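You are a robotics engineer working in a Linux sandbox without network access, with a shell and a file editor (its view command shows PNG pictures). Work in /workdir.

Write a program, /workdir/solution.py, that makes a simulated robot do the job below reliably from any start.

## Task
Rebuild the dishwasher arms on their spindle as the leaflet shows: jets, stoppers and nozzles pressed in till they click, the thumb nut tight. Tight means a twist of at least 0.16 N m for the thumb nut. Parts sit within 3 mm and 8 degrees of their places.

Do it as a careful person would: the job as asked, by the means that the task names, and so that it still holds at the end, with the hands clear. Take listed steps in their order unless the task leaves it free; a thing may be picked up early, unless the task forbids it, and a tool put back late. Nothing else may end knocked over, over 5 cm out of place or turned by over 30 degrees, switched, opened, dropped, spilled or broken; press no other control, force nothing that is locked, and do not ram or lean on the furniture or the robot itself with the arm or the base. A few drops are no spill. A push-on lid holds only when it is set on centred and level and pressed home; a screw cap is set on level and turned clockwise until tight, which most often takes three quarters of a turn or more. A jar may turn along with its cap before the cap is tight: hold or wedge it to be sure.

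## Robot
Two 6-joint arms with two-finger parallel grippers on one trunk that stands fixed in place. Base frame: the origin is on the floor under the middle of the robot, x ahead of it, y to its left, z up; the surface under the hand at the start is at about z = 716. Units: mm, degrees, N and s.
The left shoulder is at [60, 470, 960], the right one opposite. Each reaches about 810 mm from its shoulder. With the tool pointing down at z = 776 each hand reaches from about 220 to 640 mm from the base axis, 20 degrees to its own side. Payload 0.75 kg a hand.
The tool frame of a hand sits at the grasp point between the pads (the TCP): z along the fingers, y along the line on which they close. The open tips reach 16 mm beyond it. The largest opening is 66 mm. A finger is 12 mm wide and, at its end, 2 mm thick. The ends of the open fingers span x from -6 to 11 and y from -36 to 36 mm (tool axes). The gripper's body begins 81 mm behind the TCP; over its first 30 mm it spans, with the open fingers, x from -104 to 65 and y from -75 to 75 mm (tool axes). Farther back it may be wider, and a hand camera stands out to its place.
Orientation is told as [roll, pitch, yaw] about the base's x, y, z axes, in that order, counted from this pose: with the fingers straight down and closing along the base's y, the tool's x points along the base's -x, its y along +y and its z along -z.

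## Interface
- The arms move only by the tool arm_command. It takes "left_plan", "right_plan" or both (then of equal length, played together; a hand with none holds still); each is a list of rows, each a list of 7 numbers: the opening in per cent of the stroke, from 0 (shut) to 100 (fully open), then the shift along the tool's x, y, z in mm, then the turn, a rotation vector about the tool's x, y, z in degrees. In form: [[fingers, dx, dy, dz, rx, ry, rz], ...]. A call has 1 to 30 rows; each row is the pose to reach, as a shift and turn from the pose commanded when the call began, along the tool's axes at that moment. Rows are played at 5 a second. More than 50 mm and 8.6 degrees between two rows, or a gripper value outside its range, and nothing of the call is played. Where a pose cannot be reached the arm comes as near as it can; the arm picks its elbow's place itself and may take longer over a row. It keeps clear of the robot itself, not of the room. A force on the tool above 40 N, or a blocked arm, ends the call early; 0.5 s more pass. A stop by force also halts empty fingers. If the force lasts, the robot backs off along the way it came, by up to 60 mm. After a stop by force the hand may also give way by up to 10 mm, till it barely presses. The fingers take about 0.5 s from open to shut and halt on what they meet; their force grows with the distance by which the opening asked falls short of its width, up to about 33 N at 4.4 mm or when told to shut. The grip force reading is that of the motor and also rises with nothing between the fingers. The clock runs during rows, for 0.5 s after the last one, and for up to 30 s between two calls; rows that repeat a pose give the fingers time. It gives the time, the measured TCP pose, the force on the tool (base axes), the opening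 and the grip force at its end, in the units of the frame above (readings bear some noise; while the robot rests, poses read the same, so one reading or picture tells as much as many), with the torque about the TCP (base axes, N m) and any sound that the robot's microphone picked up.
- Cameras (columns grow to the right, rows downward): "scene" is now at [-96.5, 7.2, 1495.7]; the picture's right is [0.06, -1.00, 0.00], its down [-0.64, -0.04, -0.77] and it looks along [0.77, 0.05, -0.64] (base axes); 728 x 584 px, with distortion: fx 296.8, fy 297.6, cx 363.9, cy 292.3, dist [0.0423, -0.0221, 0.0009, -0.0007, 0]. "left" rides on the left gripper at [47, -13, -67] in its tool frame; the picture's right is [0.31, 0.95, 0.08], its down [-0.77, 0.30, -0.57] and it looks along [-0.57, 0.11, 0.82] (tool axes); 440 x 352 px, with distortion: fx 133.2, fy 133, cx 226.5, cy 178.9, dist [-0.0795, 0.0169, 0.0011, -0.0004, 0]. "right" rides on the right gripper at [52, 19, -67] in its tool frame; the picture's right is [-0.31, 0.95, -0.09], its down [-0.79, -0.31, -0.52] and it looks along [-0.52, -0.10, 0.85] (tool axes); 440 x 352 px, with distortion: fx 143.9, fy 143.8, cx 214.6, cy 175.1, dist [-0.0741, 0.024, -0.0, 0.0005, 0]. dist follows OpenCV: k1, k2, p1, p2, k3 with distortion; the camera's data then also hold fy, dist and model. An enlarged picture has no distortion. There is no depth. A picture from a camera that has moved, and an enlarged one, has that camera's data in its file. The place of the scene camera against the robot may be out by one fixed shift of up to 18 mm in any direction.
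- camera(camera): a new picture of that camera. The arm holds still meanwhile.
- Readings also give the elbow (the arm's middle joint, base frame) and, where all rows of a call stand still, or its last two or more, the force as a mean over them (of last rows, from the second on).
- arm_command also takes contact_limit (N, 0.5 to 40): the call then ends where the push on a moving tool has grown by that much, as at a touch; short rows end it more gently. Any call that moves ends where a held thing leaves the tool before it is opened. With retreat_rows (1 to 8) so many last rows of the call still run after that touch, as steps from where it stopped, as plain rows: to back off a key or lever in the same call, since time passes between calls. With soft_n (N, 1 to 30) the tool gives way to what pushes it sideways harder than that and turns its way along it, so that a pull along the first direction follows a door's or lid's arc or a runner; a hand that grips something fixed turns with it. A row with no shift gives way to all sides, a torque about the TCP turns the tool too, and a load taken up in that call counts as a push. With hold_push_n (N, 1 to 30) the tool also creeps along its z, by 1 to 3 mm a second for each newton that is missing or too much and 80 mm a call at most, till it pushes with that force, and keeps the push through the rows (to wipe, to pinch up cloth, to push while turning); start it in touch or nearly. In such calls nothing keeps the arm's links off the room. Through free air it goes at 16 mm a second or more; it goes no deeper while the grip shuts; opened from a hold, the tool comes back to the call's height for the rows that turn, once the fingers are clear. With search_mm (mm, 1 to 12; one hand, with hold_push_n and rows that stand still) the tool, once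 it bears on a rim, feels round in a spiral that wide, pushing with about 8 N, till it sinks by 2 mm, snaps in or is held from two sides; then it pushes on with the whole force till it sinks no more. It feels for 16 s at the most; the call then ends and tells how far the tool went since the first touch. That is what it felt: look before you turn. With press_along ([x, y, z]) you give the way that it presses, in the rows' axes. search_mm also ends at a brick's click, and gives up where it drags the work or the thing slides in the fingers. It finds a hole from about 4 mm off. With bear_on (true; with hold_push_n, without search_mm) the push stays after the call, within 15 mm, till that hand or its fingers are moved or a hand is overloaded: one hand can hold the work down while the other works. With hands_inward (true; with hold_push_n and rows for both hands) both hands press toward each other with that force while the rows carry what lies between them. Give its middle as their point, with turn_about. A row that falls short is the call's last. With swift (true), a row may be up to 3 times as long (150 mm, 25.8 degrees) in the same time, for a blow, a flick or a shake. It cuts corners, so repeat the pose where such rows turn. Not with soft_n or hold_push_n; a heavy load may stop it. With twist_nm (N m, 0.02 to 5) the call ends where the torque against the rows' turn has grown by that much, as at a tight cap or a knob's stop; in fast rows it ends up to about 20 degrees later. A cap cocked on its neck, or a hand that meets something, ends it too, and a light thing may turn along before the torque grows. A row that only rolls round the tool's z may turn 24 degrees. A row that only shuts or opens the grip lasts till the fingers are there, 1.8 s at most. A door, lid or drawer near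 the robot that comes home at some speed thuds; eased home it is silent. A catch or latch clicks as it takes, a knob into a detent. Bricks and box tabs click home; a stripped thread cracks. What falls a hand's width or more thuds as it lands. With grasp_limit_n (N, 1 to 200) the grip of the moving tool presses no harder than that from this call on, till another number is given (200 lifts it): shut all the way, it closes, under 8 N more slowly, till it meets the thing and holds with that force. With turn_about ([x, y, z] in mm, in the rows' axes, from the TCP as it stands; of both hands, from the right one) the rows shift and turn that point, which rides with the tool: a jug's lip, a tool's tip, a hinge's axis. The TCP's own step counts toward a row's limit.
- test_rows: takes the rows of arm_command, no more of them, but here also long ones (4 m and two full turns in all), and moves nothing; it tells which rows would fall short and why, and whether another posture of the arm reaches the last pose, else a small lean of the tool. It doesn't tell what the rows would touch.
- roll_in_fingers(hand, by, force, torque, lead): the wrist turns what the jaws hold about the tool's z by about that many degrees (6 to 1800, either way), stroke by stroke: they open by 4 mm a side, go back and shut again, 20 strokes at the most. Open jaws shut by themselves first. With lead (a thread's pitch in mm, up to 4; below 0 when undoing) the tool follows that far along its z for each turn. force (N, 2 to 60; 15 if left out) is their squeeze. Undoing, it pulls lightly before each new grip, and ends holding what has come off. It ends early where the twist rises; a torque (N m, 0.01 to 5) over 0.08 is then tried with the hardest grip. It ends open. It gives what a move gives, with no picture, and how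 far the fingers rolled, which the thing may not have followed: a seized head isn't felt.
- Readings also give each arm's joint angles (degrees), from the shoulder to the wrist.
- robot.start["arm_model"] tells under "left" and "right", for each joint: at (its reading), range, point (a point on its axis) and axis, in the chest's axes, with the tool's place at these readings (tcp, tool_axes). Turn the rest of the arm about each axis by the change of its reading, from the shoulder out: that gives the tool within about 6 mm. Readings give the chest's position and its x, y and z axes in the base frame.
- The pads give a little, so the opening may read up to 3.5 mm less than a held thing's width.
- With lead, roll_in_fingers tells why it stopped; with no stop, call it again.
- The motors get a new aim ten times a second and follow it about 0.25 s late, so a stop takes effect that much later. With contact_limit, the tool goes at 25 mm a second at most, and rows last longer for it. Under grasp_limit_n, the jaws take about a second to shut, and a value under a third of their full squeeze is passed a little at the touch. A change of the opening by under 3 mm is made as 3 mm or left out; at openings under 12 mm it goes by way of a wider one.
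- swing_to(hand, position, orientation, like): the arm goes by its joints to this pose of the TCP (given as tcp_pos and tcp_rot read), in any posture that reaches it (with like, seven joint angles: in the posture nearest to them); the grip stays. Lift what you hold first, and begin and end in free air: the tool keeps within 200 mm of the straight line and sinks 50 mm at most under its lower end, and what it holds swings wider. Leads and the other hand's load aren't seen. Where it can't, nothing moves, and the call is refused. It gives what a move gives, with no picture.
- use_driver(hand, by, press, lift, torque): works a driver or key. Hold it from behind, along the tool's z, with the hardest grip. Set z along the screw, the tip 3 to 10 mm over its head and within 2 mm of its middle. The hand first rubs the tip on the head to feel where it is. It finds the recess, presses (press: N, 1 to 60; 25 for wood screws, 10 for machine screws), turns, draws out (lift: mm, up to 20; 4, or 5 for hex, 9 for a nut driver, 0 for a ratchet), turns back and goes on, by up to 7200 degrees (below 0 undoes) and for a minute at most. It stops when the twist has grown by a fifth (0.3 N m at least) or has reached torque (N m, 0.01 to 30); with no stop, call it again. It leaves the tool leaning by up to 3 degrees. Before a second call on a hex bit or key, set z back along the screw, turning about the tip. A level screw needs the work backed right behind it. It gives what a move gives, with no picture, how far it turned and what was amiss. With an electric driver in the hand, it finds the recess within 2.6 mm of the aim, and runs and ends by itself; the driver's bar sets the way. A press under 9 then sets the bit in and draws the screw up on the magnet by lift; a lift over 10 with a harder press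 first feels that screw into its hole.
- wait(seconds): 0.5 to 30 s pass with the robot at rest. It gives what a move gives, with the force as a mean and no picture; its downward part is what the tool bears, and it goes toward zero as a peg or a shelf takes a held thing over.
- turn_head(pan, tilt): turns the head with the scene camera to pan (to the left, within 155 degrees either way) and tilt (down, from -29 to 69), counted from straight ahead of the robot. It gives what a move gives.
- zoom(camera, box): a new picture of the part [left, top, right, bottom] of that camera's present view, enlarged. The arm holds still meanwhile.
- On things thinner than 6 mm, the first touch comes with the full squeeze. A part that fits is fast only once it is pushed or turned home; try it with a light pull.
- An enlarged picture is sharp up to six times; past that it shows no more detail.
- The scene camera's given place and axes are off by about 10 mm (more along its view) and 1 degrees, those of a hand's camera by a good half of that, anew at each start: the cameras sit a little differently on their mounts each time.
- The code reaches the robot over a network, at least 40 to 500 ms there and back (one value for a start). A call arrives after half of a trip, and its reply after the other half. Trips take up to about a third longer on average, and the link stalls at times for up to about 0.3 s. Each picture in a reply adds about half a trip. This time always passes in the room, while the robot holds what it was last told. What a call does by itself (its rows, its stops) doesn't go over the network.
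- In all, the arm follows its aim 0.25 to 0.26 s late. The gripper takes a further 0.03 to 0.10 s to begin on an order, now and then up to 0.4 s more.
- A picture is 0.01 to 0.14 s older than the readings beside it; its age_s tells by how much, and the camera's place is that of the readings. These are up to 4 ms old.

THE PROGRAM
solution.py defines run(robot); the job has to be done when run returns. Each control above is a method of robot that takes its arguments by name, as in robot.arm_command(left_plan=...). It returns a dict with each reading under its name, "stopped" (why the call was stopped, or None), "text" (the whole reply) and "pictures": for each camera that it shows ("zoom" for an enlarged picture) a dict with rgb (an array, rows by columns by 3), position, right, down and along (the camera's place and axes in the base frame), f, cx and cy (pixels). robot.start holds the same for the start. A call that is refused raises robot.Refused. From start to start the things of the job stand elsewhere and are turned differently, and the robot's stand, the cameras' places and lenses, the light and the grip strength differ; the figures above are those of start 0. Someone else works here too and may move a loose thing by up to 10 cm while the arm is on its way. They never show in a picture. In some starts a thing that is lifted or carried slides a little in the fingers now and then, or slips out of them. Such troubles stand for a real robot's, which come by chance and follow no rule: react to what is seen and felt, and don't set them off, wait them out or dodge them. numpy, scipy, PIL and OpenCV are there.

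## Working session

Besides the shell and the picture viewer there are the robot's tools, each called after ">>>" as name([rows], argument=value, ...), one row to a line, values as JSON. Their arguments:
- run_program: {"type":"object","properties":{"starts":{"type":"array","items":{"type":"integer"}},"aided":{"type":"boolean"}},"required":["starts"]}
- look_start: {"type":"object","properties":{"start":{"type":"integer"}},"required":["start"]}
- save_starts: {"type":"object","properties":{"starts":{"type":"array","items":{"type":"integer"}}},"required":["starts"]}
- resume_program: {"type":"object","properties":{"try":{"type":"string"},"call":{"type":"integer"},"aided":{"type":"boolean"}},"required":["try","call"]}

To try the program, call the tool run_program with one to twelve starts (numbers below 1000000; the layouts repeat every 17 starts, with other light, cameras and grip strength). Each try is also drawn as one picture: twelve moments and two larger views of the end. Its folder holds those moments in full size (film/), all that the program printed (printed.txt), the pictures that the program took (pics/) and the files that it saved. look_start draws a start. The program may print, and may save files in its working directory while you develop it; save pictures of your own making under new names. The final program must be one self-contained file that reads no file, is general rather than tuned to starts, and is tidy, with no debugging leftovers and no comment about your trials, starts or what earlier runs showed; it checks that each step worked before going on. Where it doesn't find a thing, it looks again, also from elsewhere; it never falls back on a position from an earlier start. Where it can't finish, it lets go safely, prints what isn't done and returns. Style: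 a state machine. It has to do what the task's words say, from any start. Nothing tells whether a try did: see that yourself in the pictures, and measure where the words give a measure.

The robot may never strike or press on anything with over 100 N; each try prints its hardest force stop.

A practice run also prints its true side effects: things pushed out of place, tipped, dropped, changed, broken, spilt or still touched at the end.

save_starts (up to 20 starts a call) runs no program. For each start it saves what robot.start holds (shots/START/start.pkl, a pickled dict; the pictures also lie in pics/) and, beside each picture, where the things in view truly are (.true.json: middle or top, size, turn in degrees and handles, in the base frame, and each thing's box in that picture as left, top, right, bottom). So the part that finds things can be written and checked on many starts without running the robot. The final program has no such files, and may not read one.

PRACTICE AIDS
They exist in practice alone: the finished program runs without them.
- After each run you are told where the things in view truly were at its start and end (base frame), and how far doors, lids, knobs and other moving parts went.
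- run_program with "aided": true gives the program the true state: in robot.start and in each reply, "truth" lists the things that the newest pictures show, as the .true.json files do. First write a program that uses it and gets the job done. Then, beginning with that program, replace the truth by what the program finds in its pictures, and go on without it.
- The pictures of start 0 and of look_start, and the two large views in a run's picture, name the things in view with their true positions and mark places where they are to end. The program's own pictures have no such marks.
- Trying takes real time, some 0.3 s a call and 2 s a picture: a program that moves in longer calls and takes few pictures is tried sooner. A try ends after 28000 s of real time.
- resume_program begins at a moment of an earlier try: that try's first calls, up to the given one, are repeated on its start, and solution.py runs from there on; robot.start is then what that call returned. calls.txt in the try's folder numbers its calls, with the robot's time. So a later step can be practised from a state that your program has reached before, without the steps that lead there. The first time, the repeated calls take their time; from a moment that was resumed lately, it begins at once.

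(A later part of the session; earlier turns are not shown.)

```bash
cd /workdir && ls && ls src dev && wc -l src/* && cat dev/build.sh && cat src/a_geom.py src/b_solids.py src/c_kit.py
```

```text
__pycache__
dev
pics
runs
shots
solution.py
src
start0
dev:
aim.py
an1.py
an2.py
base0.py
build.sh
crop.py
data.py
debug.py
ed.py
jd.py
jd2.py
kin0.py
lg
lib.py
mont.py
off.py
off1.py
off2.py
off3.py
off4.py
off5.py
off6.py
ortho0.py
pic.py
pre1.py
replay.py
resume.sh
sm
t1.py
t10.py
t11.py
t12.py
t13.py
t14.py
t15.py
t16.py
t2.py
t3.py
t4.py
t5.py
t6.py
t7.py
t8.py
t9.py
tr.py
u.py
variant.py
x1.py
x10.py
x11.py
x12.py
x13.py
x14.py
x15.py
x16.py
x17.py
x2.py
x3.py
x4.py
x5.py
x6.py
x7.py
x8.py
x9.py
xv.py

src:
a_geom.py
b_solids.py
c_kit.py
d_belief.py
e_view.py
f_chart.py
g_bench.py
h_hand.py
i_plan.py
j_moves.py
k_job.py
   86 src/a_geom.py
  167 src/b_solids.py
   54 src/c_kit.py
  107 src/d_belief.py
  166 src/e_view.py
  111 src/f_chart.py
  137 src/g_bench.py
  251 src/h_hand.py
  179 src/i_plan.py
  177 src/j_moves.py
  291 src/k_job.py
 1726 total
#!/bin/bash
# build.sh [final | dev | experiment.py]
cd /workdir
if [ "$1" = final ]; then cat src/[a-y]_*.py > solution.py
elif [ "$1" = dev ]; then cat src/[a-y]_*.py dev/debug.py > solution.py
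else cat src/[a-y]_*.py "$1" dev/debug.py > solution.py; fi
python3 -m py_compile solution.py && wc -l solution.py
import itertools
from collections import Counter, namedtuple
from enum import Enum

import cv2
import numpy as np
from scipy import ndimage
from scipy.spatial import ConvexHull
from scipy.spatial.transform import Rotation

# ---------------------------------------------------------------- geometry

DEG = np.pi / 180
AHEAD, LEFT, UP = np.eye(3)
FINGERS_DOWN = np.diag([-1.0, 1.0, -1.0])


def turn(vector):
    """Rotation matrix of a rotation vector."""
    return cv2.Rodrigues(np.asarray(vector, float))[0]


def turn_vector(matrix):
    return Rotation.from_matrix(matrix).as_rotvec()


def frame(origin=(0, 0, 0), axes=None):
    pose = np.eye(4)
    pose[:3, 3] = origin
    if axes is not None:
        pose[:3, :3] = axes
    return pose


def flat(x, y, z=0.0, yaw=0.0):
    """Pose of an upright thing."""
    return frame((x, y, z), turn(UP * yaw))


def inverse(pose):
    return frame(-pose[:3, :3].T @ pose[:3, 3], pose[:3, :3].T)


def apply(pose, points):
    return np.asarray(points, float) @ pose[:3, :3].T + pose[:3, 3]


def nudged(pose, step):
    """The pose shifted by step[:3] and turned by step[3:] about its own origin."""
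    return frame(pose[:3, 3] + step[:3], turn(step[3:]) @ pose[:3, :3])


def shifted(pose, shift):
    return frame(pose[:3, 3] + shift, pose[:3, :3])


def gap(pose, other):
    """The step that nudges other onto pose."""
    return np.r_[pose[:3, 3] - other[:3, 3], turn_vector(pose[:3, :3] @ other[:3, :3].T)]


def heading(vector):
    return np.arctan2(vector[1], vector[0])


def yaw_of(pose):
    return heading(pose[:3, 0])


def lean_of(pose):
    """How far the fingers of a tool point from straight down."""
    return np.arccos(np.clip(-pose[2, 2], -1, 1))


def wrapped(angle, period=2 * np.pi):
    return (angle + period / 2) % period - period / 2


def length(vector):
    return float(np.linalg.norm(vector))


def unit(vectors):
    return vectors / np.maximum(np.linalg.norm(vectors, axis=-1, keepdims=True), 1e-9)


# ---------------------------------------------------------------- solids and their outlines

# For each paint, the mix of red, green, blue and warmth that is higher inside an outline than outside.
BRIGHT, BLACK, BLUE, RED, YELLOW, NAVY, BRASS = range(7)
PAINT_MIX = np.array([[.5, 0, .5, 0], [.2, -1.3, -.1, 0], [-.8, 0, .6, 0], [.6, -.8, 0, 0], [.8, 0, -.8, 0],
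                      [-.3, -1, 1, 0], [0, 0, 0, 1]], np.float32)


def ring(radius, spacing):
    """Outward and tangent directions round a level circle."""
    count = int(np.clip(2 * np.pi * radius / spacing, 12, 72))
    angles = (np.arange(count) + .5) * 2 * np.pi / count
    outward = np.c_[np.cos(angles), np.sin(angles), np.zeros(count)]
    return outward, np.cross(UP, outward)


def slab_span(start, rays, low, high):
    """Where rays enter and leave the range low..high of one coordinate."""
    rays = np.where(np.abs(rays) < 1e-9, 1e-9, rays)
    first, second = (low - start) / rays, (high - start) / rays
    return np.minimum(first, second), np.maximum(first, second)


class Solid:
    """A convex piece of a thing, in the thing's frame."""
    paint, bevels, corners = BLACK, (0.0, 0.0), None

    def outline(self, eye, spacing):
        """The edges to look for from the eye: runs of points, tangents and outward directions."""
        return []

    def hides(self, eye, rays, grow):
        """Where rays from the eye enter and leave the solid, grown by so much."""
        return np.ones(len(rays)), np.zeros(len(rays))


class Block(Solid):
    """A centred box, seen by the rim of its top."""

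    def __init__(self, paint, long, wide, bottom, top):
        self.paint = paint
        self.low, self.high = np.array([-long / 2, -wide / 2, bottom]), np.array([long / 2, wide / 2, top])
        self.corners = np.array(list(itertools.product(*zip(self.low, self.high))))

    def outline(self, eye, spacing):
        parts = []
        for axis, side in itertools.product((0, 1), (-1, 1)):
            along, outward = np.eye(3)[axis], side * np.eye(3)[1 - axis]
            half = self.high[axis] - 1.5
            steps = np.linspace(-half, half, int(np.clip(2 * half / spacing, 3, 130)))
            points = outward * self.high[1 - axis] + UP * self.high[2] + steps[:, None] * along
            parts.append((points, np.tile(along, (len(steps), 1)), np.tile(outward, (len(steps), 1))))
        return parts

    def hides(self, eye, rays, grow):
        spans = [slab_span(eye[i], rays[:, i], self.low[i] - grow, self.high[i] + grow) for i in range(3)]
        return np.max([s[0] for s in spans], 0), np.min([s[1] for s in spans], 0)


class Slab(Block):
    """A painted box, seen by its silhouette."""

    def outline(self, eye, spacing):
        return [(points - UP * (self.high - self.low) * ((eye - points[0]) @ outward[0] > 0), tangents, outward)
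                for points, tangents, outward in super().outline(eye, spacing)]


class Post(Solid):
    """An upright cylinder that only hides what is behind it."""

    def __init__(self, paint, diameter, bottom, top, x=0.0, y=0.0):
        self.paint, self.radius, self.bottom, self.top = paint, diameter / 2, bottom, top
        self.centre = np.array([x, y, 0.0])
        self.corners = np.vstack([self.centre + ring(self.radius, 5)[0] * self.radius + UP * z for z in (bottom, top)])

    def hides(self, eye, rays, grow):
        offset = (eye - self.centre)[:2]
        a = (rays[:, :2] ** 2).sum(1) + 1e-9
        b = rays[:, :2] @ offset
        square = b * b - a * (offset @ offset - (self.radius + grow) ** 2)
        root = np.where(square > 0, np.sqrt(np.abs(square)), -1.0)
        enter, leave = slab_span(eye[2], rays[:, 2], self.bottom - grow, self.top + grow)
        return np.maximum(enter, (-b - root) / a), np.minimum(leave, (-b + root) / a)


class Disc(Post):
    """A cylinder with mirroring sides, seen by the rim of its top."""

    def outline(self, eye, spacing):
        outward, tangents = ring(self.radius, spacing)
        return [(self.centre + outward * self.radius + UP * self.top, tangents, outward)]


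class Drum(Post):
    """A painted cylinder with bevelled ends, seen by its silhouette."""

    def __init__(self, paint, diameter, bottom, top, bevels=(0.0, 0.0)):
        super().__init__(paint, diameter, bottom, top)
        self.bevels = bevels

    def outline(self, eye, spacing):
        outward, tangents = ring(self.radius, spacing)
        (lower, upper), r = self.bevels, self.radius
        corners = [(r - lower, self.bottom), (r, self.bottom + lower), (r, self.top - upper), (r - upper, self.top)]
        faces = [(0, -1), (1, -1), (1, 0), (1, 1), (0, 1)]
        parts = []
        for (radius, z), before, after in zip(corners, faces, faces[1:]):
            points = outward * radius + UP * z
            normals = [outward * side + UP * rise for side, rise in (before, after)]
            facing = [((eye - points) * normal).sum(1) > 0 for normal in normals]
            edge = facing[0] != facing[1]
            parts.append((points[edge], tangents[edge], unit(normals[0] + normals[1])[edge]))
        away = length(eye[:2])
        if away > 1.5 * r:
            low, high = self.bottom + lower, self.top - upper
            count = int(np.clip((high - low) * away / length(eye) / spacing, 1, 12))
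            heights = low + (np.arange(count) + .5) / count * (high - low)
            for side in (-1, 1):
                normal = turn(UP * (heading(eye) + side * np.arccos(r / away)))[:, 0]
                parts.append((normal * r + heights[:, None] * UP, np.tile(UP, (count, 1)), np.tile(normal, (count, 1))))
        return parts


class Hole(Solid):
    """The mouth of a bore in a top face."""

    def __init__(self, paint, diameter, z, x=0.0):
        self.paint, self.radius, self.centre = paint, diameter / 2, np.array([x, 0.0, z])

    def outline(self, eye, spacing):
        if eye[2] <= self.centre[2]:
            return []
        outward, tangents = ring(self.radius, spacing)
        return [(self.centre + outward * self.radius, tangents, -outward)]



class Hull(Solid):
    """The hull of rectangles, each given as its z, its span in x and its span in y."""

    def __init__(self, sections, side=1):
        self.side = side
        self.corners = np.array([(x, side * y, z) for z, xs, ys in sections for x in xs for y in ys], float)
        self.planes = ConvexHull(self.corners).equations

    def hides(self, eye, rays, grow):
        speed = rays @ self.planes[:, :3].T + 1e-9
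        cross = (grow - self.planes @ np.r_[eye, 1]) / speed
        return np.where(speed < 0, cross, -np.inf).max(1), np.where(speed > 0, cross, np.inf).min(1)


class Blade(Hull):
    """The tapered end of a finger, seen by three of its edges."""

    def outline(self, eye, spacing):
        edges = [((7.46, 1.87, 16), (.202, .44, -1), (1, 1, 0), 2, 30)]
        if self.side * eye[1] < -6:
            edges += [((-2.46, -.07, 16), (-.354, .098, -1), (-1, 0, 0), 2, 40),
                      ((2.5, -.07, 16), (.5, 0, 0), (0, 0, 1), -7, 7)]
        mirror = np.array([1, self.side, 1])
        parts = []
        for origin, along, outward, first, last in edges:
            points = origin + np.arange(first, last + .1, 2)[:, None] * along
            parts.append(tuple(np.broadcast_to(v, points.shape) * mirror for v in (points, along, outward)))
        return parts


# ---------------------------------------------------------------- the kit and the gripper (mm)

class Kind:
    """A sort of thing. Its origin is the middle of its foot; it is gripped between the heights grip, where it is width across."""

    def __init__(self, name, solids, width=0.0, grip=(0, 0), weight=0.0):
        self.name, self.solids, self.width, self.grip, self.weight = name, solids, width, grip, weight
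        self.paint = solids[0].paint
        self.bodies = [solid for solid in solids if solid.corners is not None]
        self.corners = np.vstack([solid.corners for solid in self.bodies])
        self.height = self.corners[:, 2].max()


STEM = 10


def plug(name, paint, head, stem, *bore):
    return Kind(name, [Drum(paint, head, STEM, 22, (0, 1.5)), Post(BRIGHT, stem, 0, STEM), *bore], head, (STEM + 2, 22))


def mirrored(*places):
    return [side * place for place in places for side in (-1, 1)]


JET_HOLES, STOPPER_HOLES, NOZZLE_HOLES = mirrored(55, 95, 135), mirrored(174), mirrored(75, 140)
RACK_SEATS = [(x, y, 16 - STEM) for x in (-45, 0, 45) for y in mirrored(22)]

SPINDLE = Kind('spindle', [Slab(NAVY, 109.5, 69.5, .3, 7.7), Disc(BRIGHT, 39.2, 7.6, 35), Post(BRIGHT, 13, 35, 105),
                           Disc(BRIGHT, 5.8, 35, 112.6)]
               + [Disc(BRIGHT, 8.9, 7.6, 12.4, x, y) for x in mirrored(43) for y in mirrored(24)])
WASH_ARM = Kind('wash arm', [Block(BRIGHT, 379.7, 33.7, 0, 20), Disc(BRIGHT, 47.1, 0, 25.8), Hole(BRIGHT, 13.5, 25.8)]
                + [Hole(BRIGHT, 11.85, 20, x) for x in JET_HOLES] + [Hole(BRIGHT, 17.5, 20, x) for x in STOPPER_HOLES],
                48, (0, 26), weight=4.5)
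RINSE_ARM = Kind('rinse arm', [Block(BRIGHT, 309.7, 19.7, 0, 16), Disc(BRIGHT, 35.4, 0, 19.9), Hole(BRIGHT, 13.4, 19.9)]
                 + [Hole(BRIGHT, 9.15, 16, x) for x in NOZZLE_HOLES], 36, (0, 20), weight=2)
RACK = Kind('rack', [Block(BRIGHT, 126, 80, 0, 16)], 28, (9, 16), weight=1.5)    # gripped between the stoppers' holes
JET = plug('jet', BLUE, 18, 10, Hole(BRIGHT, 6, 22))
STOPPER = plug('stopper', BLACK, 23, 16)
NOZZLE = plug('nozzle', RED, 15, 8, Hole(BRIGHT, 4, 22))
WASHER = Kind('thrust washer', [Drum(YELLOW, 34, 0, 6, (.6, .6)), Hole(YELLOW, 13.3, 6)], 34, (0, 6))
BUSH = Kind('spacer bush', [Drum(BLACK, 24, 0, 16, (.5, .5)), Hole(BRIGHT, 13.3, 16)], 24, (2, 16))
NUT = Kind('thumb nut', [Drum(BRASS, 31.1, .6, 15.3, (.3, 1))], 31, (4, 16))
ARMS = WASH_ARM, RINSE_ARM

BLADE = [(16.5, (-3, 8), (-.3, 2.3)), (-30, (-19, 17), (4, 22.5)), (-56, (-28, 15), (6.5, 30))]
KNUCKLE = [(-27, (0, 17), (4, 20)), (-35, (0, 22), (4.5, 21)), (-45, (0, 23), (5.5, 24)), (-58, (-20, 20), (7, 30))]
CARRIAGE = [(-50, (-26, 27), (6, 30)), (-76, (-21, 21), (7, 30))]
RAIL = [(-76, (-21, 21), (-77, 77)), (-98, (-38, 32), (-77, 77)), (-112, (-38, 32), (-77, 77))]
HAND_CAMERA = [(-67, (42, 62), (-30, 30)), (-82, (20, 70), (-30, 30)), (-96, (20, 62), (-30, 30))]
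BRACKET = [(-93, (-104, -92), (-25, 25)), (-118, (-114, -40), (-25, 25)), (-140, (-80, -40), (-25, 25))]
DECK = np.array([(x, y, 845) for x in (0, 185) for y in mirrored(700)])    # the top that the arms stand on, in the base frame
FINGERS = {side: Kind('finger', [Blade(BLADE, side), Hull(KNUCKLE, side)]) for side in (-1, 1)}
```

```bash
cd /workdir && cat src/d_belief.py src/e_view.py src/f_chart.py
```

```text
# ---------------------------------------------------------------- what is believed

MM_AND_DEGREES = np.array([1, 1, 1, DEG, DEG, DEG])


def spread(level=0.0, height=0.0, tilt=0.0, yaw=0.0):
    """Standard deviations of a pose, in mm and degrees."""
    return np.array([level, level, height, tilt, tilt, yaw], float)


class Belief:
    """Mean and covariance of all that is uncertain: the robot's errors and the places of things."""

    def __init__(self):
        self.mean, self.cov = np.zeros(0), np.zeros((0, 0))

    def add(self, deviations):
        span = slice(len(self.mean), len(self.mean) + len(deviations))
        self.mean, self.cov = np.pad(self.mean, (0, len(deviations))), np.pad(self.cov, (0, len(deviations)))
        self.loosen(span, deviations)
        return span

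    def loosen(self, span, deviations, keep=1.0):
        self.mean[span] *= keep
        self.cov[span] *= keep
        self.cov[:, span] *= keep
        self.cov[span, span] += np.diag(np.square(deviations))

    def root(self):
        """A matrix that turns unit noise into noise with this covariance."""
        values, vectors = np.linalg.eigh(self.cov)
        return vectors[:, values > 1e-9] * np.sqrt(values[values > 1e-9])


def twists(origins, axes):
    """Columns of speed at the bench's origin and of turn, for a degree about each axis."""
    return np.c_[np.cross(origins, axes), axes].T * DEG


class Link:
    """A frame that rides on a parent (None is the bench top), at an uncertain offset."""

    def __init__(self, belief, parent=None, local=frame(), deviations=spread()):
        self.belief, self.parent, self.local = belief, parent, local
        self.span = belief.add(deviations)

    def put(self, parent, local, deviations):
        self.parent, self.local = parent, local
        self.belief.loosen(self.span, deviations, keep=0)

    def hang_on(self, parent):
        """Lets the frame ride on another parent, from where it is now."""
        pose, motion = self.pose(), self.motion()
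        self.parent, self.local = parent, inverse(parent.pose()) @ pose if parent else pose
        self.belief.mean[self.span] = 0
        riding, change = self.motion(), np.eye(len(self.belief.mean))
        change[self.span] += np.linalg.solve(riding[:, self.span], motion - riding)
        self.belief.cov = change @ self.belief.cov @ change.T

    def level(self, deviations):
        """Takes the frame to lie level again: on the bench top, or at the height where it was put on its parent."""
        offset = self.offset()
        self.put(self.parent, flat(*offset[:2, 3], self.local[2, 3] if self.parent else 0, yaw_of(offset)), deviations)

    def rides_on(self, link):
        return self is link or bool(self.parent) and self.parent.rides_on(link)

    def loosen(self, deviations):
        self.belief.loosen(self.span, deviations)

    def step(self):
        return self.belief.mean[self.span] * MM_AND_DEGREES

    def offset(self):
        return nudged(self.local, self.step())

    def pose(self):
        return self.parent.pose() @ self.offset() if self.parent else self.offset()

    def motion(self):
        """The frame's twist for a unit change in each entry of the belief."""
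        if self.parent:
            motion, axes = self.parent.motion(), self.parent.pose()[:3, :3]
        else:
            motion, axes = np.zeros((6, len(self.belief.mean))), np.eye(3)
        motion[:, self.span] = np.c_[np.r_[axes, np.zeros((3, 3))], twists(self.pose()[:3, 3], axes.T)]
        return motion


class Thing(Link):
    def __init__(self, belief, kind, parent=None):
        super().__init__(belief, parent)
        self.kind, self.found = kind, False

    def unsettle(self, much=1.0):
        """Allows for the thing to have moved in the ways that its support leaves open."""
        if not self.parent:
            self.loosen(much * spread(1, 0, 0, .6))
        elif not isinstance(self.parent, Thing):
            self.loosen(much * spread(.3, .3, .8, .8))
        elif self.parent.kind is SPINDLE:
            self.loosen(much * spread(.05, .05, .1, .6))
        else:
            self.loosen(much * spread(.05, .2, .4))
            self.parent.unsettle(much)


# ---------------------------------------------------------------- fitting outlines to pictures

MATCH = .55         # the share of an outline that must lie on edges
FEWEST_POINTS = 10  # with less of an outline in sight, a picture tells nothing of the thing

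Outline = namedtuple('Outline', 'pixels normals paints owners flow')


def camera_pose(picture):
    axes = np.c_[picture['right'], picture['down'], picture['along']]
    return frame(picture['position'], Rotation.from_matrix(axes).as_matrix())


def with_warmth(colours, floor, scale):
    """The colours with a fourth channel that tells red from blue whatever the shading."""
    red, blue = colours[..., 0], colours[..., 2]
    return np.dstack([colours, scale * (red - blue) / (red + blue + floor)])


def slopes(rgb, blur):
    """For each pixel and paint, the direction in which the paint fades: of unit length on a clear edge."""
    smooth = with_warmth(cv2.GaussianBlur(rgb, (0, 0), blur), 30, 120)
    across, down = (cv2.Sobel(smooth, -1, 1 - axis, axis, scale=-1 / 8) @ PAINT_MIX.T for axis in (0, 1))
    size = np.sqrt(across ** 2 + down ** 2 + 6)
    return across / size, down / size


def balanced(rgb):
    """The picture without its cast toward red or blue."""
    pixels = rgb[::4, ::4].reshape(-1, 3) + 1.0
    red, _, blue = pixels[pixels[:, 1] >= np.median(pixels[:, 1])].T
    return (rgb * np.median(red / blue) ** np.array([-.5, 0, .5])).astype(np.float32)


class View:
    """An undistorted picture, with the link of the camera that took it and the things that may show in it."""

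    def __init__(self, picture, camera, things):
        self.rgb, self.camera, self.things, self.belief = balanced(picture['rgb']), camera, things, camera.belief
        self.focal, self.centre = picture['f'], np.array([picture['cx'], picture['cy']])
        self.size = np.array(self.rgb.shape[1::-1])
        self.light = cv2.GaussianBlur((self.rgb / 255) ** 2.2, (0, 0), .8)
        self.slopes = slopes(self.rgb, 2)

    def project(self, points):
        """Pixels of points, and how far inside the picture they are."""
        seen = apply(inverse(self.camera.pose()), points)
        pixels = seen[..., :2] / np.maximum(seen[..., 2:], 1e-3) * self.focal + self.centre
        return pixels, np.minimum(pixels, self.size - 1 - pixels).min(-1)

    def in_sight(self, points, owners, things):
        eye = self.camera.pose()[:3, 3]
        clear = np.ones(len(points), bool)
        for index, thing in enumerate(things + [other for other in self.things if other.found and other not in things]):
            back = inverse(thing.pose())
            start = apply(back, eye)
            rays = apply(back, points) - start
            for solid in thing.kind.bodies:
                enter, leave = solid.hides(start, rays, .7)
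                behind = (enter < leave) & (leave > 0) & (enter < 1)
                if isinstance(solid, Hull):
                    clear &= ~behind | (owners == index)
                elif behind.any():
                    core_enter, core_leave = solid.hides(start, rays, -.3 - max(solid.bevels))
                    clear &= ~(behind & ((leave < 1) | (core_enter < np.minimum(core_leave, 1))))
        return clear

    def outline(self, things):
        """Where the belief puts the things' edges, and how they move in the picture as the belief changes."""
        camera = self.camera.pose()
        rows = [np.zeros((0, 11))]
        for index, thing in enumerate(things):
            pose = thing.pose()
            eye = apply(inverse(pose), camera[:3, 3])
            for solid in thing.kind.solids:
                for points, tangents, outward in solid.outline(eye, min(length(eye) / self.focal * (4 if thing.kind.paint == BRIGHT else 2.5), 3)):
                    rows.append(np.c_[apply(pose, points), tangents @ pose[:3, :3].T, outward @ pose[:3, :3].T,
                                      np.tile((solid.paint, index), (len(points), 1))])
        rows = np.vstack(rows)
        rows = rows[(self.project(rows[:, :3])[1] > 3) & ((rows[:, :3] - camera[:3, 3]) @ camera[:3, 2] < 1.3 * self.focal)]
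        rows = rows[self.in_sight(rows[:, :3], rows[:, 10], things)]
        points = rows[:, :3]
        seen = apply(inverse(camera), points)
        gain = (camera[:3, :2].T - (seen[:, :2] / seen[:, 2:])[..., None] * camera[:3, 2]) * self.focal / seen[:, 2:, None]
        normals = unit(np.einsum('nij,nj->ni', gain, rows[:, 3:6]))[:, ::-1] * (1, -1)
        normals *= np.sign(np.einsum('ni,nij,nj->n', normals, gain, rows[:, 6:9]))[:, None]
        paints, owners = rows[:, 9:].T.astype(int)
        levers = np.concatenate([gain, np.cross(points[:, None], gain)], 2)
        flow = np.zeros((len(points), 2, len(self.belief.mean)))
        own_motion = self.camera.motion()
        for index in np.unique(owners):
            flow[owners == index] = levers[owners == index] @ (things[index].motion() - own_motion)
        return Outline(self.project(points)[0], normals, paints, owners, flow)

    def rough_match(self, outline, root):
        """The likeliest draw from the belief that lays the outline near edges."""
        pixels, normals, paints, _, flow = (values[::len(outline.pixels) // 300 + 1] for values in outline)
        shifts, sizes, modes = np.linalg.svd(flow.reshape(2 * len(pixels), -1) @ root, full_matrices=False)
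        wide = sizes * np.abs(shifts).max(0) > 1.5
        if not wide.any():
            return np.zeros(root.shape[1])
        dice = np.random.default_rng(0)
        best = np.zeros((1, wide.sum()))
        for scatter in (1.3, .5, .2, .07):
            draws = np.resize(best, (1200, wide.sum()))
            draws[len(best):] += scatter * dice.standard_normal(draws[len(best):].shape)
            moved = pixels + ((draws * sizes[wide]) @ shifts[:, wide].T).reshape(len(draws), -1, 2)
            x, y = np.clip(moved + .5, 0, self.size - 1).astype(int).T
            fit = sum(slope[y, x, paints[:, None]] * normal[:, None] for slope, normal in zip(self.slopes, normals.T))
            best = draws[np.argsort(.5 * (draws ** 2).sum(1) - (np.maximum(fit, 0) ** 3).sum(0))[:12]]
        return best[0] @ modes[wide]

    def nearest_edges(self, outline, reach):
        """How far outward of each point an edge of its paint lies, in pixels, and how clear it is, from 0 to 1."""
        steps = np.arange(-reach - 1, reach + 1.01, .5)
        places = (outline.pixels[:, None] + steps[:, None] * outline.normals[:, None]).astype(np.float32)
        light = cv2.remap(self.light, places, None, cv2.INTER_CUBIC, borderMode=cv2.BORDER_REPLICATE)
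        exposure = 116 / (np.abs(light).mean((1, 2))[:, None] + .003) ** .55
        paint = np.einsum('nsc,nc->ns', with_warmth(light, .012, 60 / exposure), PAINT_MIX[outline.paints]) * exposure
        fall = paint[:, :-2] - paint[:, 2:]
        before, here, after = fall[:, :-2], fall[:, 1:-1], fall[:, 2:]
        peaks = np.where((here >= before) & (here > after) & (here > 3), here, 0)
        best = np.arange(len(peaks)), (peaks * np.exp(-(steps[2:-2] / reach) ** 2)).argmax(1)
        fine = .25 * (before[best] - after[best]) / np.minimum(before[best] - 2 * here[best] + after[best], -1e-6)
        return steps[2:-2][best[1]] + np.clip(fine, -.5, .5), np.minimum(peaks[best] / 6, 1)

    def match(self, things):
        """Fits the things' outlines. Gives each one's score and the belief that follows from those that match."""
        prior, root = self.belief.mean, self.belief.root()
        outline = self.outline(things)
        if len(outline.pixels) < FEWEST_POINTS:
            return {}, prior, self.belief.cov
        draw = self.rough_match(outline, root)
        for reach in (6, 3, 2):
            self.belief.mean = prior + root @ draw
            outline = self.outline(things)
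            self.belief.mean = prior
            if len(outline.pixels) < FEWEST_POINTS:
                return {}, prior, self.belief.cov
            offsets, clearness = self.nearest_edges(outline, reach)
            gain = np.einsum('ni,nij->nj', outline.normals, outline.flow) @ root
            wanted = offsets + gain @ draw
            counts = np.bincount(outline.owners, minlength=len(things))
            trust = clearness * 4 / (1 + counts[outline.owners] / 80)
            for scale in np.geomspace(reach / 2, .5, 4):
                weights = trust / (1 + ((wanted - gain @ draw) / scale) ** 2)
                draw = np.linalg.solve(gain.T * weights @ gain + np.eye(len(draw)), gain.T * weights @ wanted)
        hits = np.bincount(outline.owners, clearness * (np.abs(wanted - gain @ draw) < 1.2), len(things))
        shares = hits / np.maximum(counts, FEWEST_POINTS)
        weights *= shares[outline.owners] >= MATCH
        doubt = np.linalg.inv(gain.T * weights @ gain + np.eye(len(draw)))
        scores = {thing: share for thing, share, count in zip(things, shares, counts) if count >= FEWEST_POINTS}
        return scores, prior + root @ doubt @ (gain.T * weights @ wanted), root @ doubt @ root.T

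    def absorb(self, things):
        """Updates the belief from the things that match; gives the score of each thing in sight."""
        scores = {}
        while things:
            latest, self.belief.mean, self.belief.cov = self.match(things)
            scores.update(latest)
            things = [thing for thing, score in latest.items() if score < MATCH]
            if len(things) == len(latest):
                break
        return scores


# ---------------------------------------------------------------- the bench from above

CHART_LOW, CHART_HIGH, CELL = np.array([140, -680]), np.array([860, 460]), 2
CHART = np.dstack(np.meshgrid(*map(np.arange, CHART_LOW, CHART_HIGH, (CELL, CELL)), 0.0))


def cells(points):
    """Index into a chart for each point."""
    spots = np.clip((points[..., :2] - CHART_LOW) / CELL + .5, 0, np.array(CHART.shape[1::-1]) - 1).astype(int)
    return spots[..., 1], spots[..., 0]


def patch(points):
    """The cells of a chart that lie within the hull of the points."""
    corners = cv2.convexHull(((points[:, :2] - CHART_LOW) / CELL * 16).astype(np.int32))
    return cv2.fillConvexPoly(np.zeros(CHART.shape[:2], np.uint8), corners, 1, shift=4) > 0


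def widened(chart, margin):
    size = 2 * round(margin / CELL) + 1
    return cv2.dilate(chart.astype(np.float32), cv2.getStructuringElement(cv2.MORPH_ELLIPSE, (size, size)))


class Chart:
    """The scene camera's views, laid onto a level plane at some height over the bench top."""

    def __init__(self, views, level=16):
        self.eye, self.level = views[0].camera.pose()[:3, 3], level
        self.rgb, inside = np.zeros(CHART.shape, np.float32), np.zeros(CHART.shape[:2])
        for view in views:
            pixels, depth = view.project(CHART + UP * self.level)
            picture = cv2.remap(cv2.blur(view.rgb, (3, 3)), pixels.astype(np.float32), None, cv2.INTER_LINEAR)
            self.rgb[depth > inside] = picture[depth > inside]
            inside = np.maximum(inside, depth)
        deck = apply(views[0].camera.parent.pose(), DECK + 12 * AHEAD)
        self.seen = (inside > 0) & ~patch(self.along_sight(deck, level))
        tint = self.tint()
        red, green, blue = tint.transpose(2, 0, 1)
        self.covered = self.seen & ((np.abs(tint.mean(2) + .1) > .5) | (np.ptp(tint, axis=2) > .28))
        golden = (green - blue > .5) & (red - green > .15)
        self.painted = {BLUE: (blue - red > .7) & (blue - green > .45), RED: (red - green > 1.2) & (red - blue > 1),
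                        YELLOW: golden, BRASS: golden, BLACK: (green < -.7) & (np.abs(red - blue - .25) < .7)}

    def tint(self):
        """The logarithm of each cell's colour over that of the bare bench."""
        light = np.log((self.rgb / 255) ** 2.2 + .004)
        light -= np.median(light[self.seen], 0)
        x, y = ((CHART[..., :2] - CHART_LOW) / (CHART_HIGH - CHART_LOW) * 2 - 1).transpose(2, 0, 1)
        terms = np.dstack([x ** i * y ** j for i in range(5) for j in range(5 - i)])
        tint = light
        for limit in (.5, .35, .25, .2, .2):
            bare = self.seen & (np.abs(tint).max(2) < limit)
            known = terms[bare]
            tint = light - terms @ np.linalg.solve(known.T @ known + 40 * np.eye(15), known.T @ light[bare])
        return tint

    def along_sight(self, points, z):
        """Where the lines of sight through the points have the height z."""
        return self.eye + (points - self.eye) * (z - self.eye[2]) / (points[..., 2:] - self.eye[2])

    def shadow(self, things):
        """The cells in which the things show."""
        shadow = np.zeros(CHART.shape[:2], bool)
        for thing in things:
            for solid in thing.kind.bodies:
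                shadow |= patch(self.along_sight(apply(thing.pose(), solid.corners), self.level))
        return shadow

    def clutter(self, things):
        """The heights of all else on the bench: small things are taken to be low, large ones to slope up like a leaflet."""
        other = self.covered & (widened(self.shadow(things), 8) == 0)
        other = ndimage.binary_fill_holes(ndimage.binary_opening(other, iterations=2))
        labels = ndimage.label(other)[0]
        large = other & (np.bincount(labels.ravel())[labels] * CELL ** 2 > 3000)
        columns = np.arange(large.shape[1])
        behind_foot = columns - np.maximum.accumulate(np.where(large, 0, columns), axis=1)
        return np.where(large, np.minimum(10 + 1.8 * CELL * behind_foot, 280), 22 * other)

    def blobs(self, paint, skip):
        """The middles of the spots of this paint that are of a small part's size."""
        spots = (self.painted[paint] & self.seen & ~skip).astype(np.uint8)
        for operation in (cv2.MORPH_CLOSE, cv2.MORPH_OPEN):
            spots = cv2.morphologyEx(spots, operation, np.ones((3, 3)))
        _, _, stats, middles = cv2.connectedComponentsWithStats(spots)
        return [np.r_[CHART_LOW + middle * CELL, self.level] for (_, _, wide, high, area), middle in zip(stats, middles)
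                if area * CELL ** 2 > 70 and max(wide, high) * CELL < 70]

    def likely_poses(self, kind, skip, count=3):
        """The poses at which the rim and the holes of a large thing lie best on edges."""
        top = kind.solids[0].high[2]
        runs = [run for solid in kind.solids if solid.paint == kind.paint for run in solid.outline(UP * 1000, 3)]
        points, outward = (np.vstack([run[column] for run in runs]) for column in (0, 2))
        half = int(np.linalg.norm(points[:, :2], axis=1).max() / CELL) + 2
        edges = [np.ascontiguousarray(slope[..., kind.paint]) for slope in slopes(self.rgb, 1)]
        scores, yaws = np.zeros((2,) + CHART.shape[:2])
        for yaw in np.linspace(-np.pi, 0, half, endpoint=False):
            x, y, _ = np.round(points @ turn(UP * yaw).T / CELL).astype(int).T + half
            kernels = np.zeros((2, 2 * half + 1, 2 * half + 1), np.float32)
            kernels[:, y, x] = turn(UP * yaw)[:2] @ outward.T
            score = sum(cv2.filter2D(edge, -1, kernel, borderType=cv2.BORDER_CONSTANT) for edge, kernel in zip(edges, kernels))
            yaws[score > scores] = yaw
            scores = np.maximum(scores, score)
        scores[skip] = 0
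        poses = []
        for _ in range(count):
            best = np.unravel_index(scores.argmax(), scores.shape)
            poses.append(flat(*self.along_sight(CHART[best] + UP * self.level, top)[:2], yaw=yaws[best]))
            scores[np.linalg.norm(CHART - CHART[best], axis=2) < 20] = 0
        return poses
```

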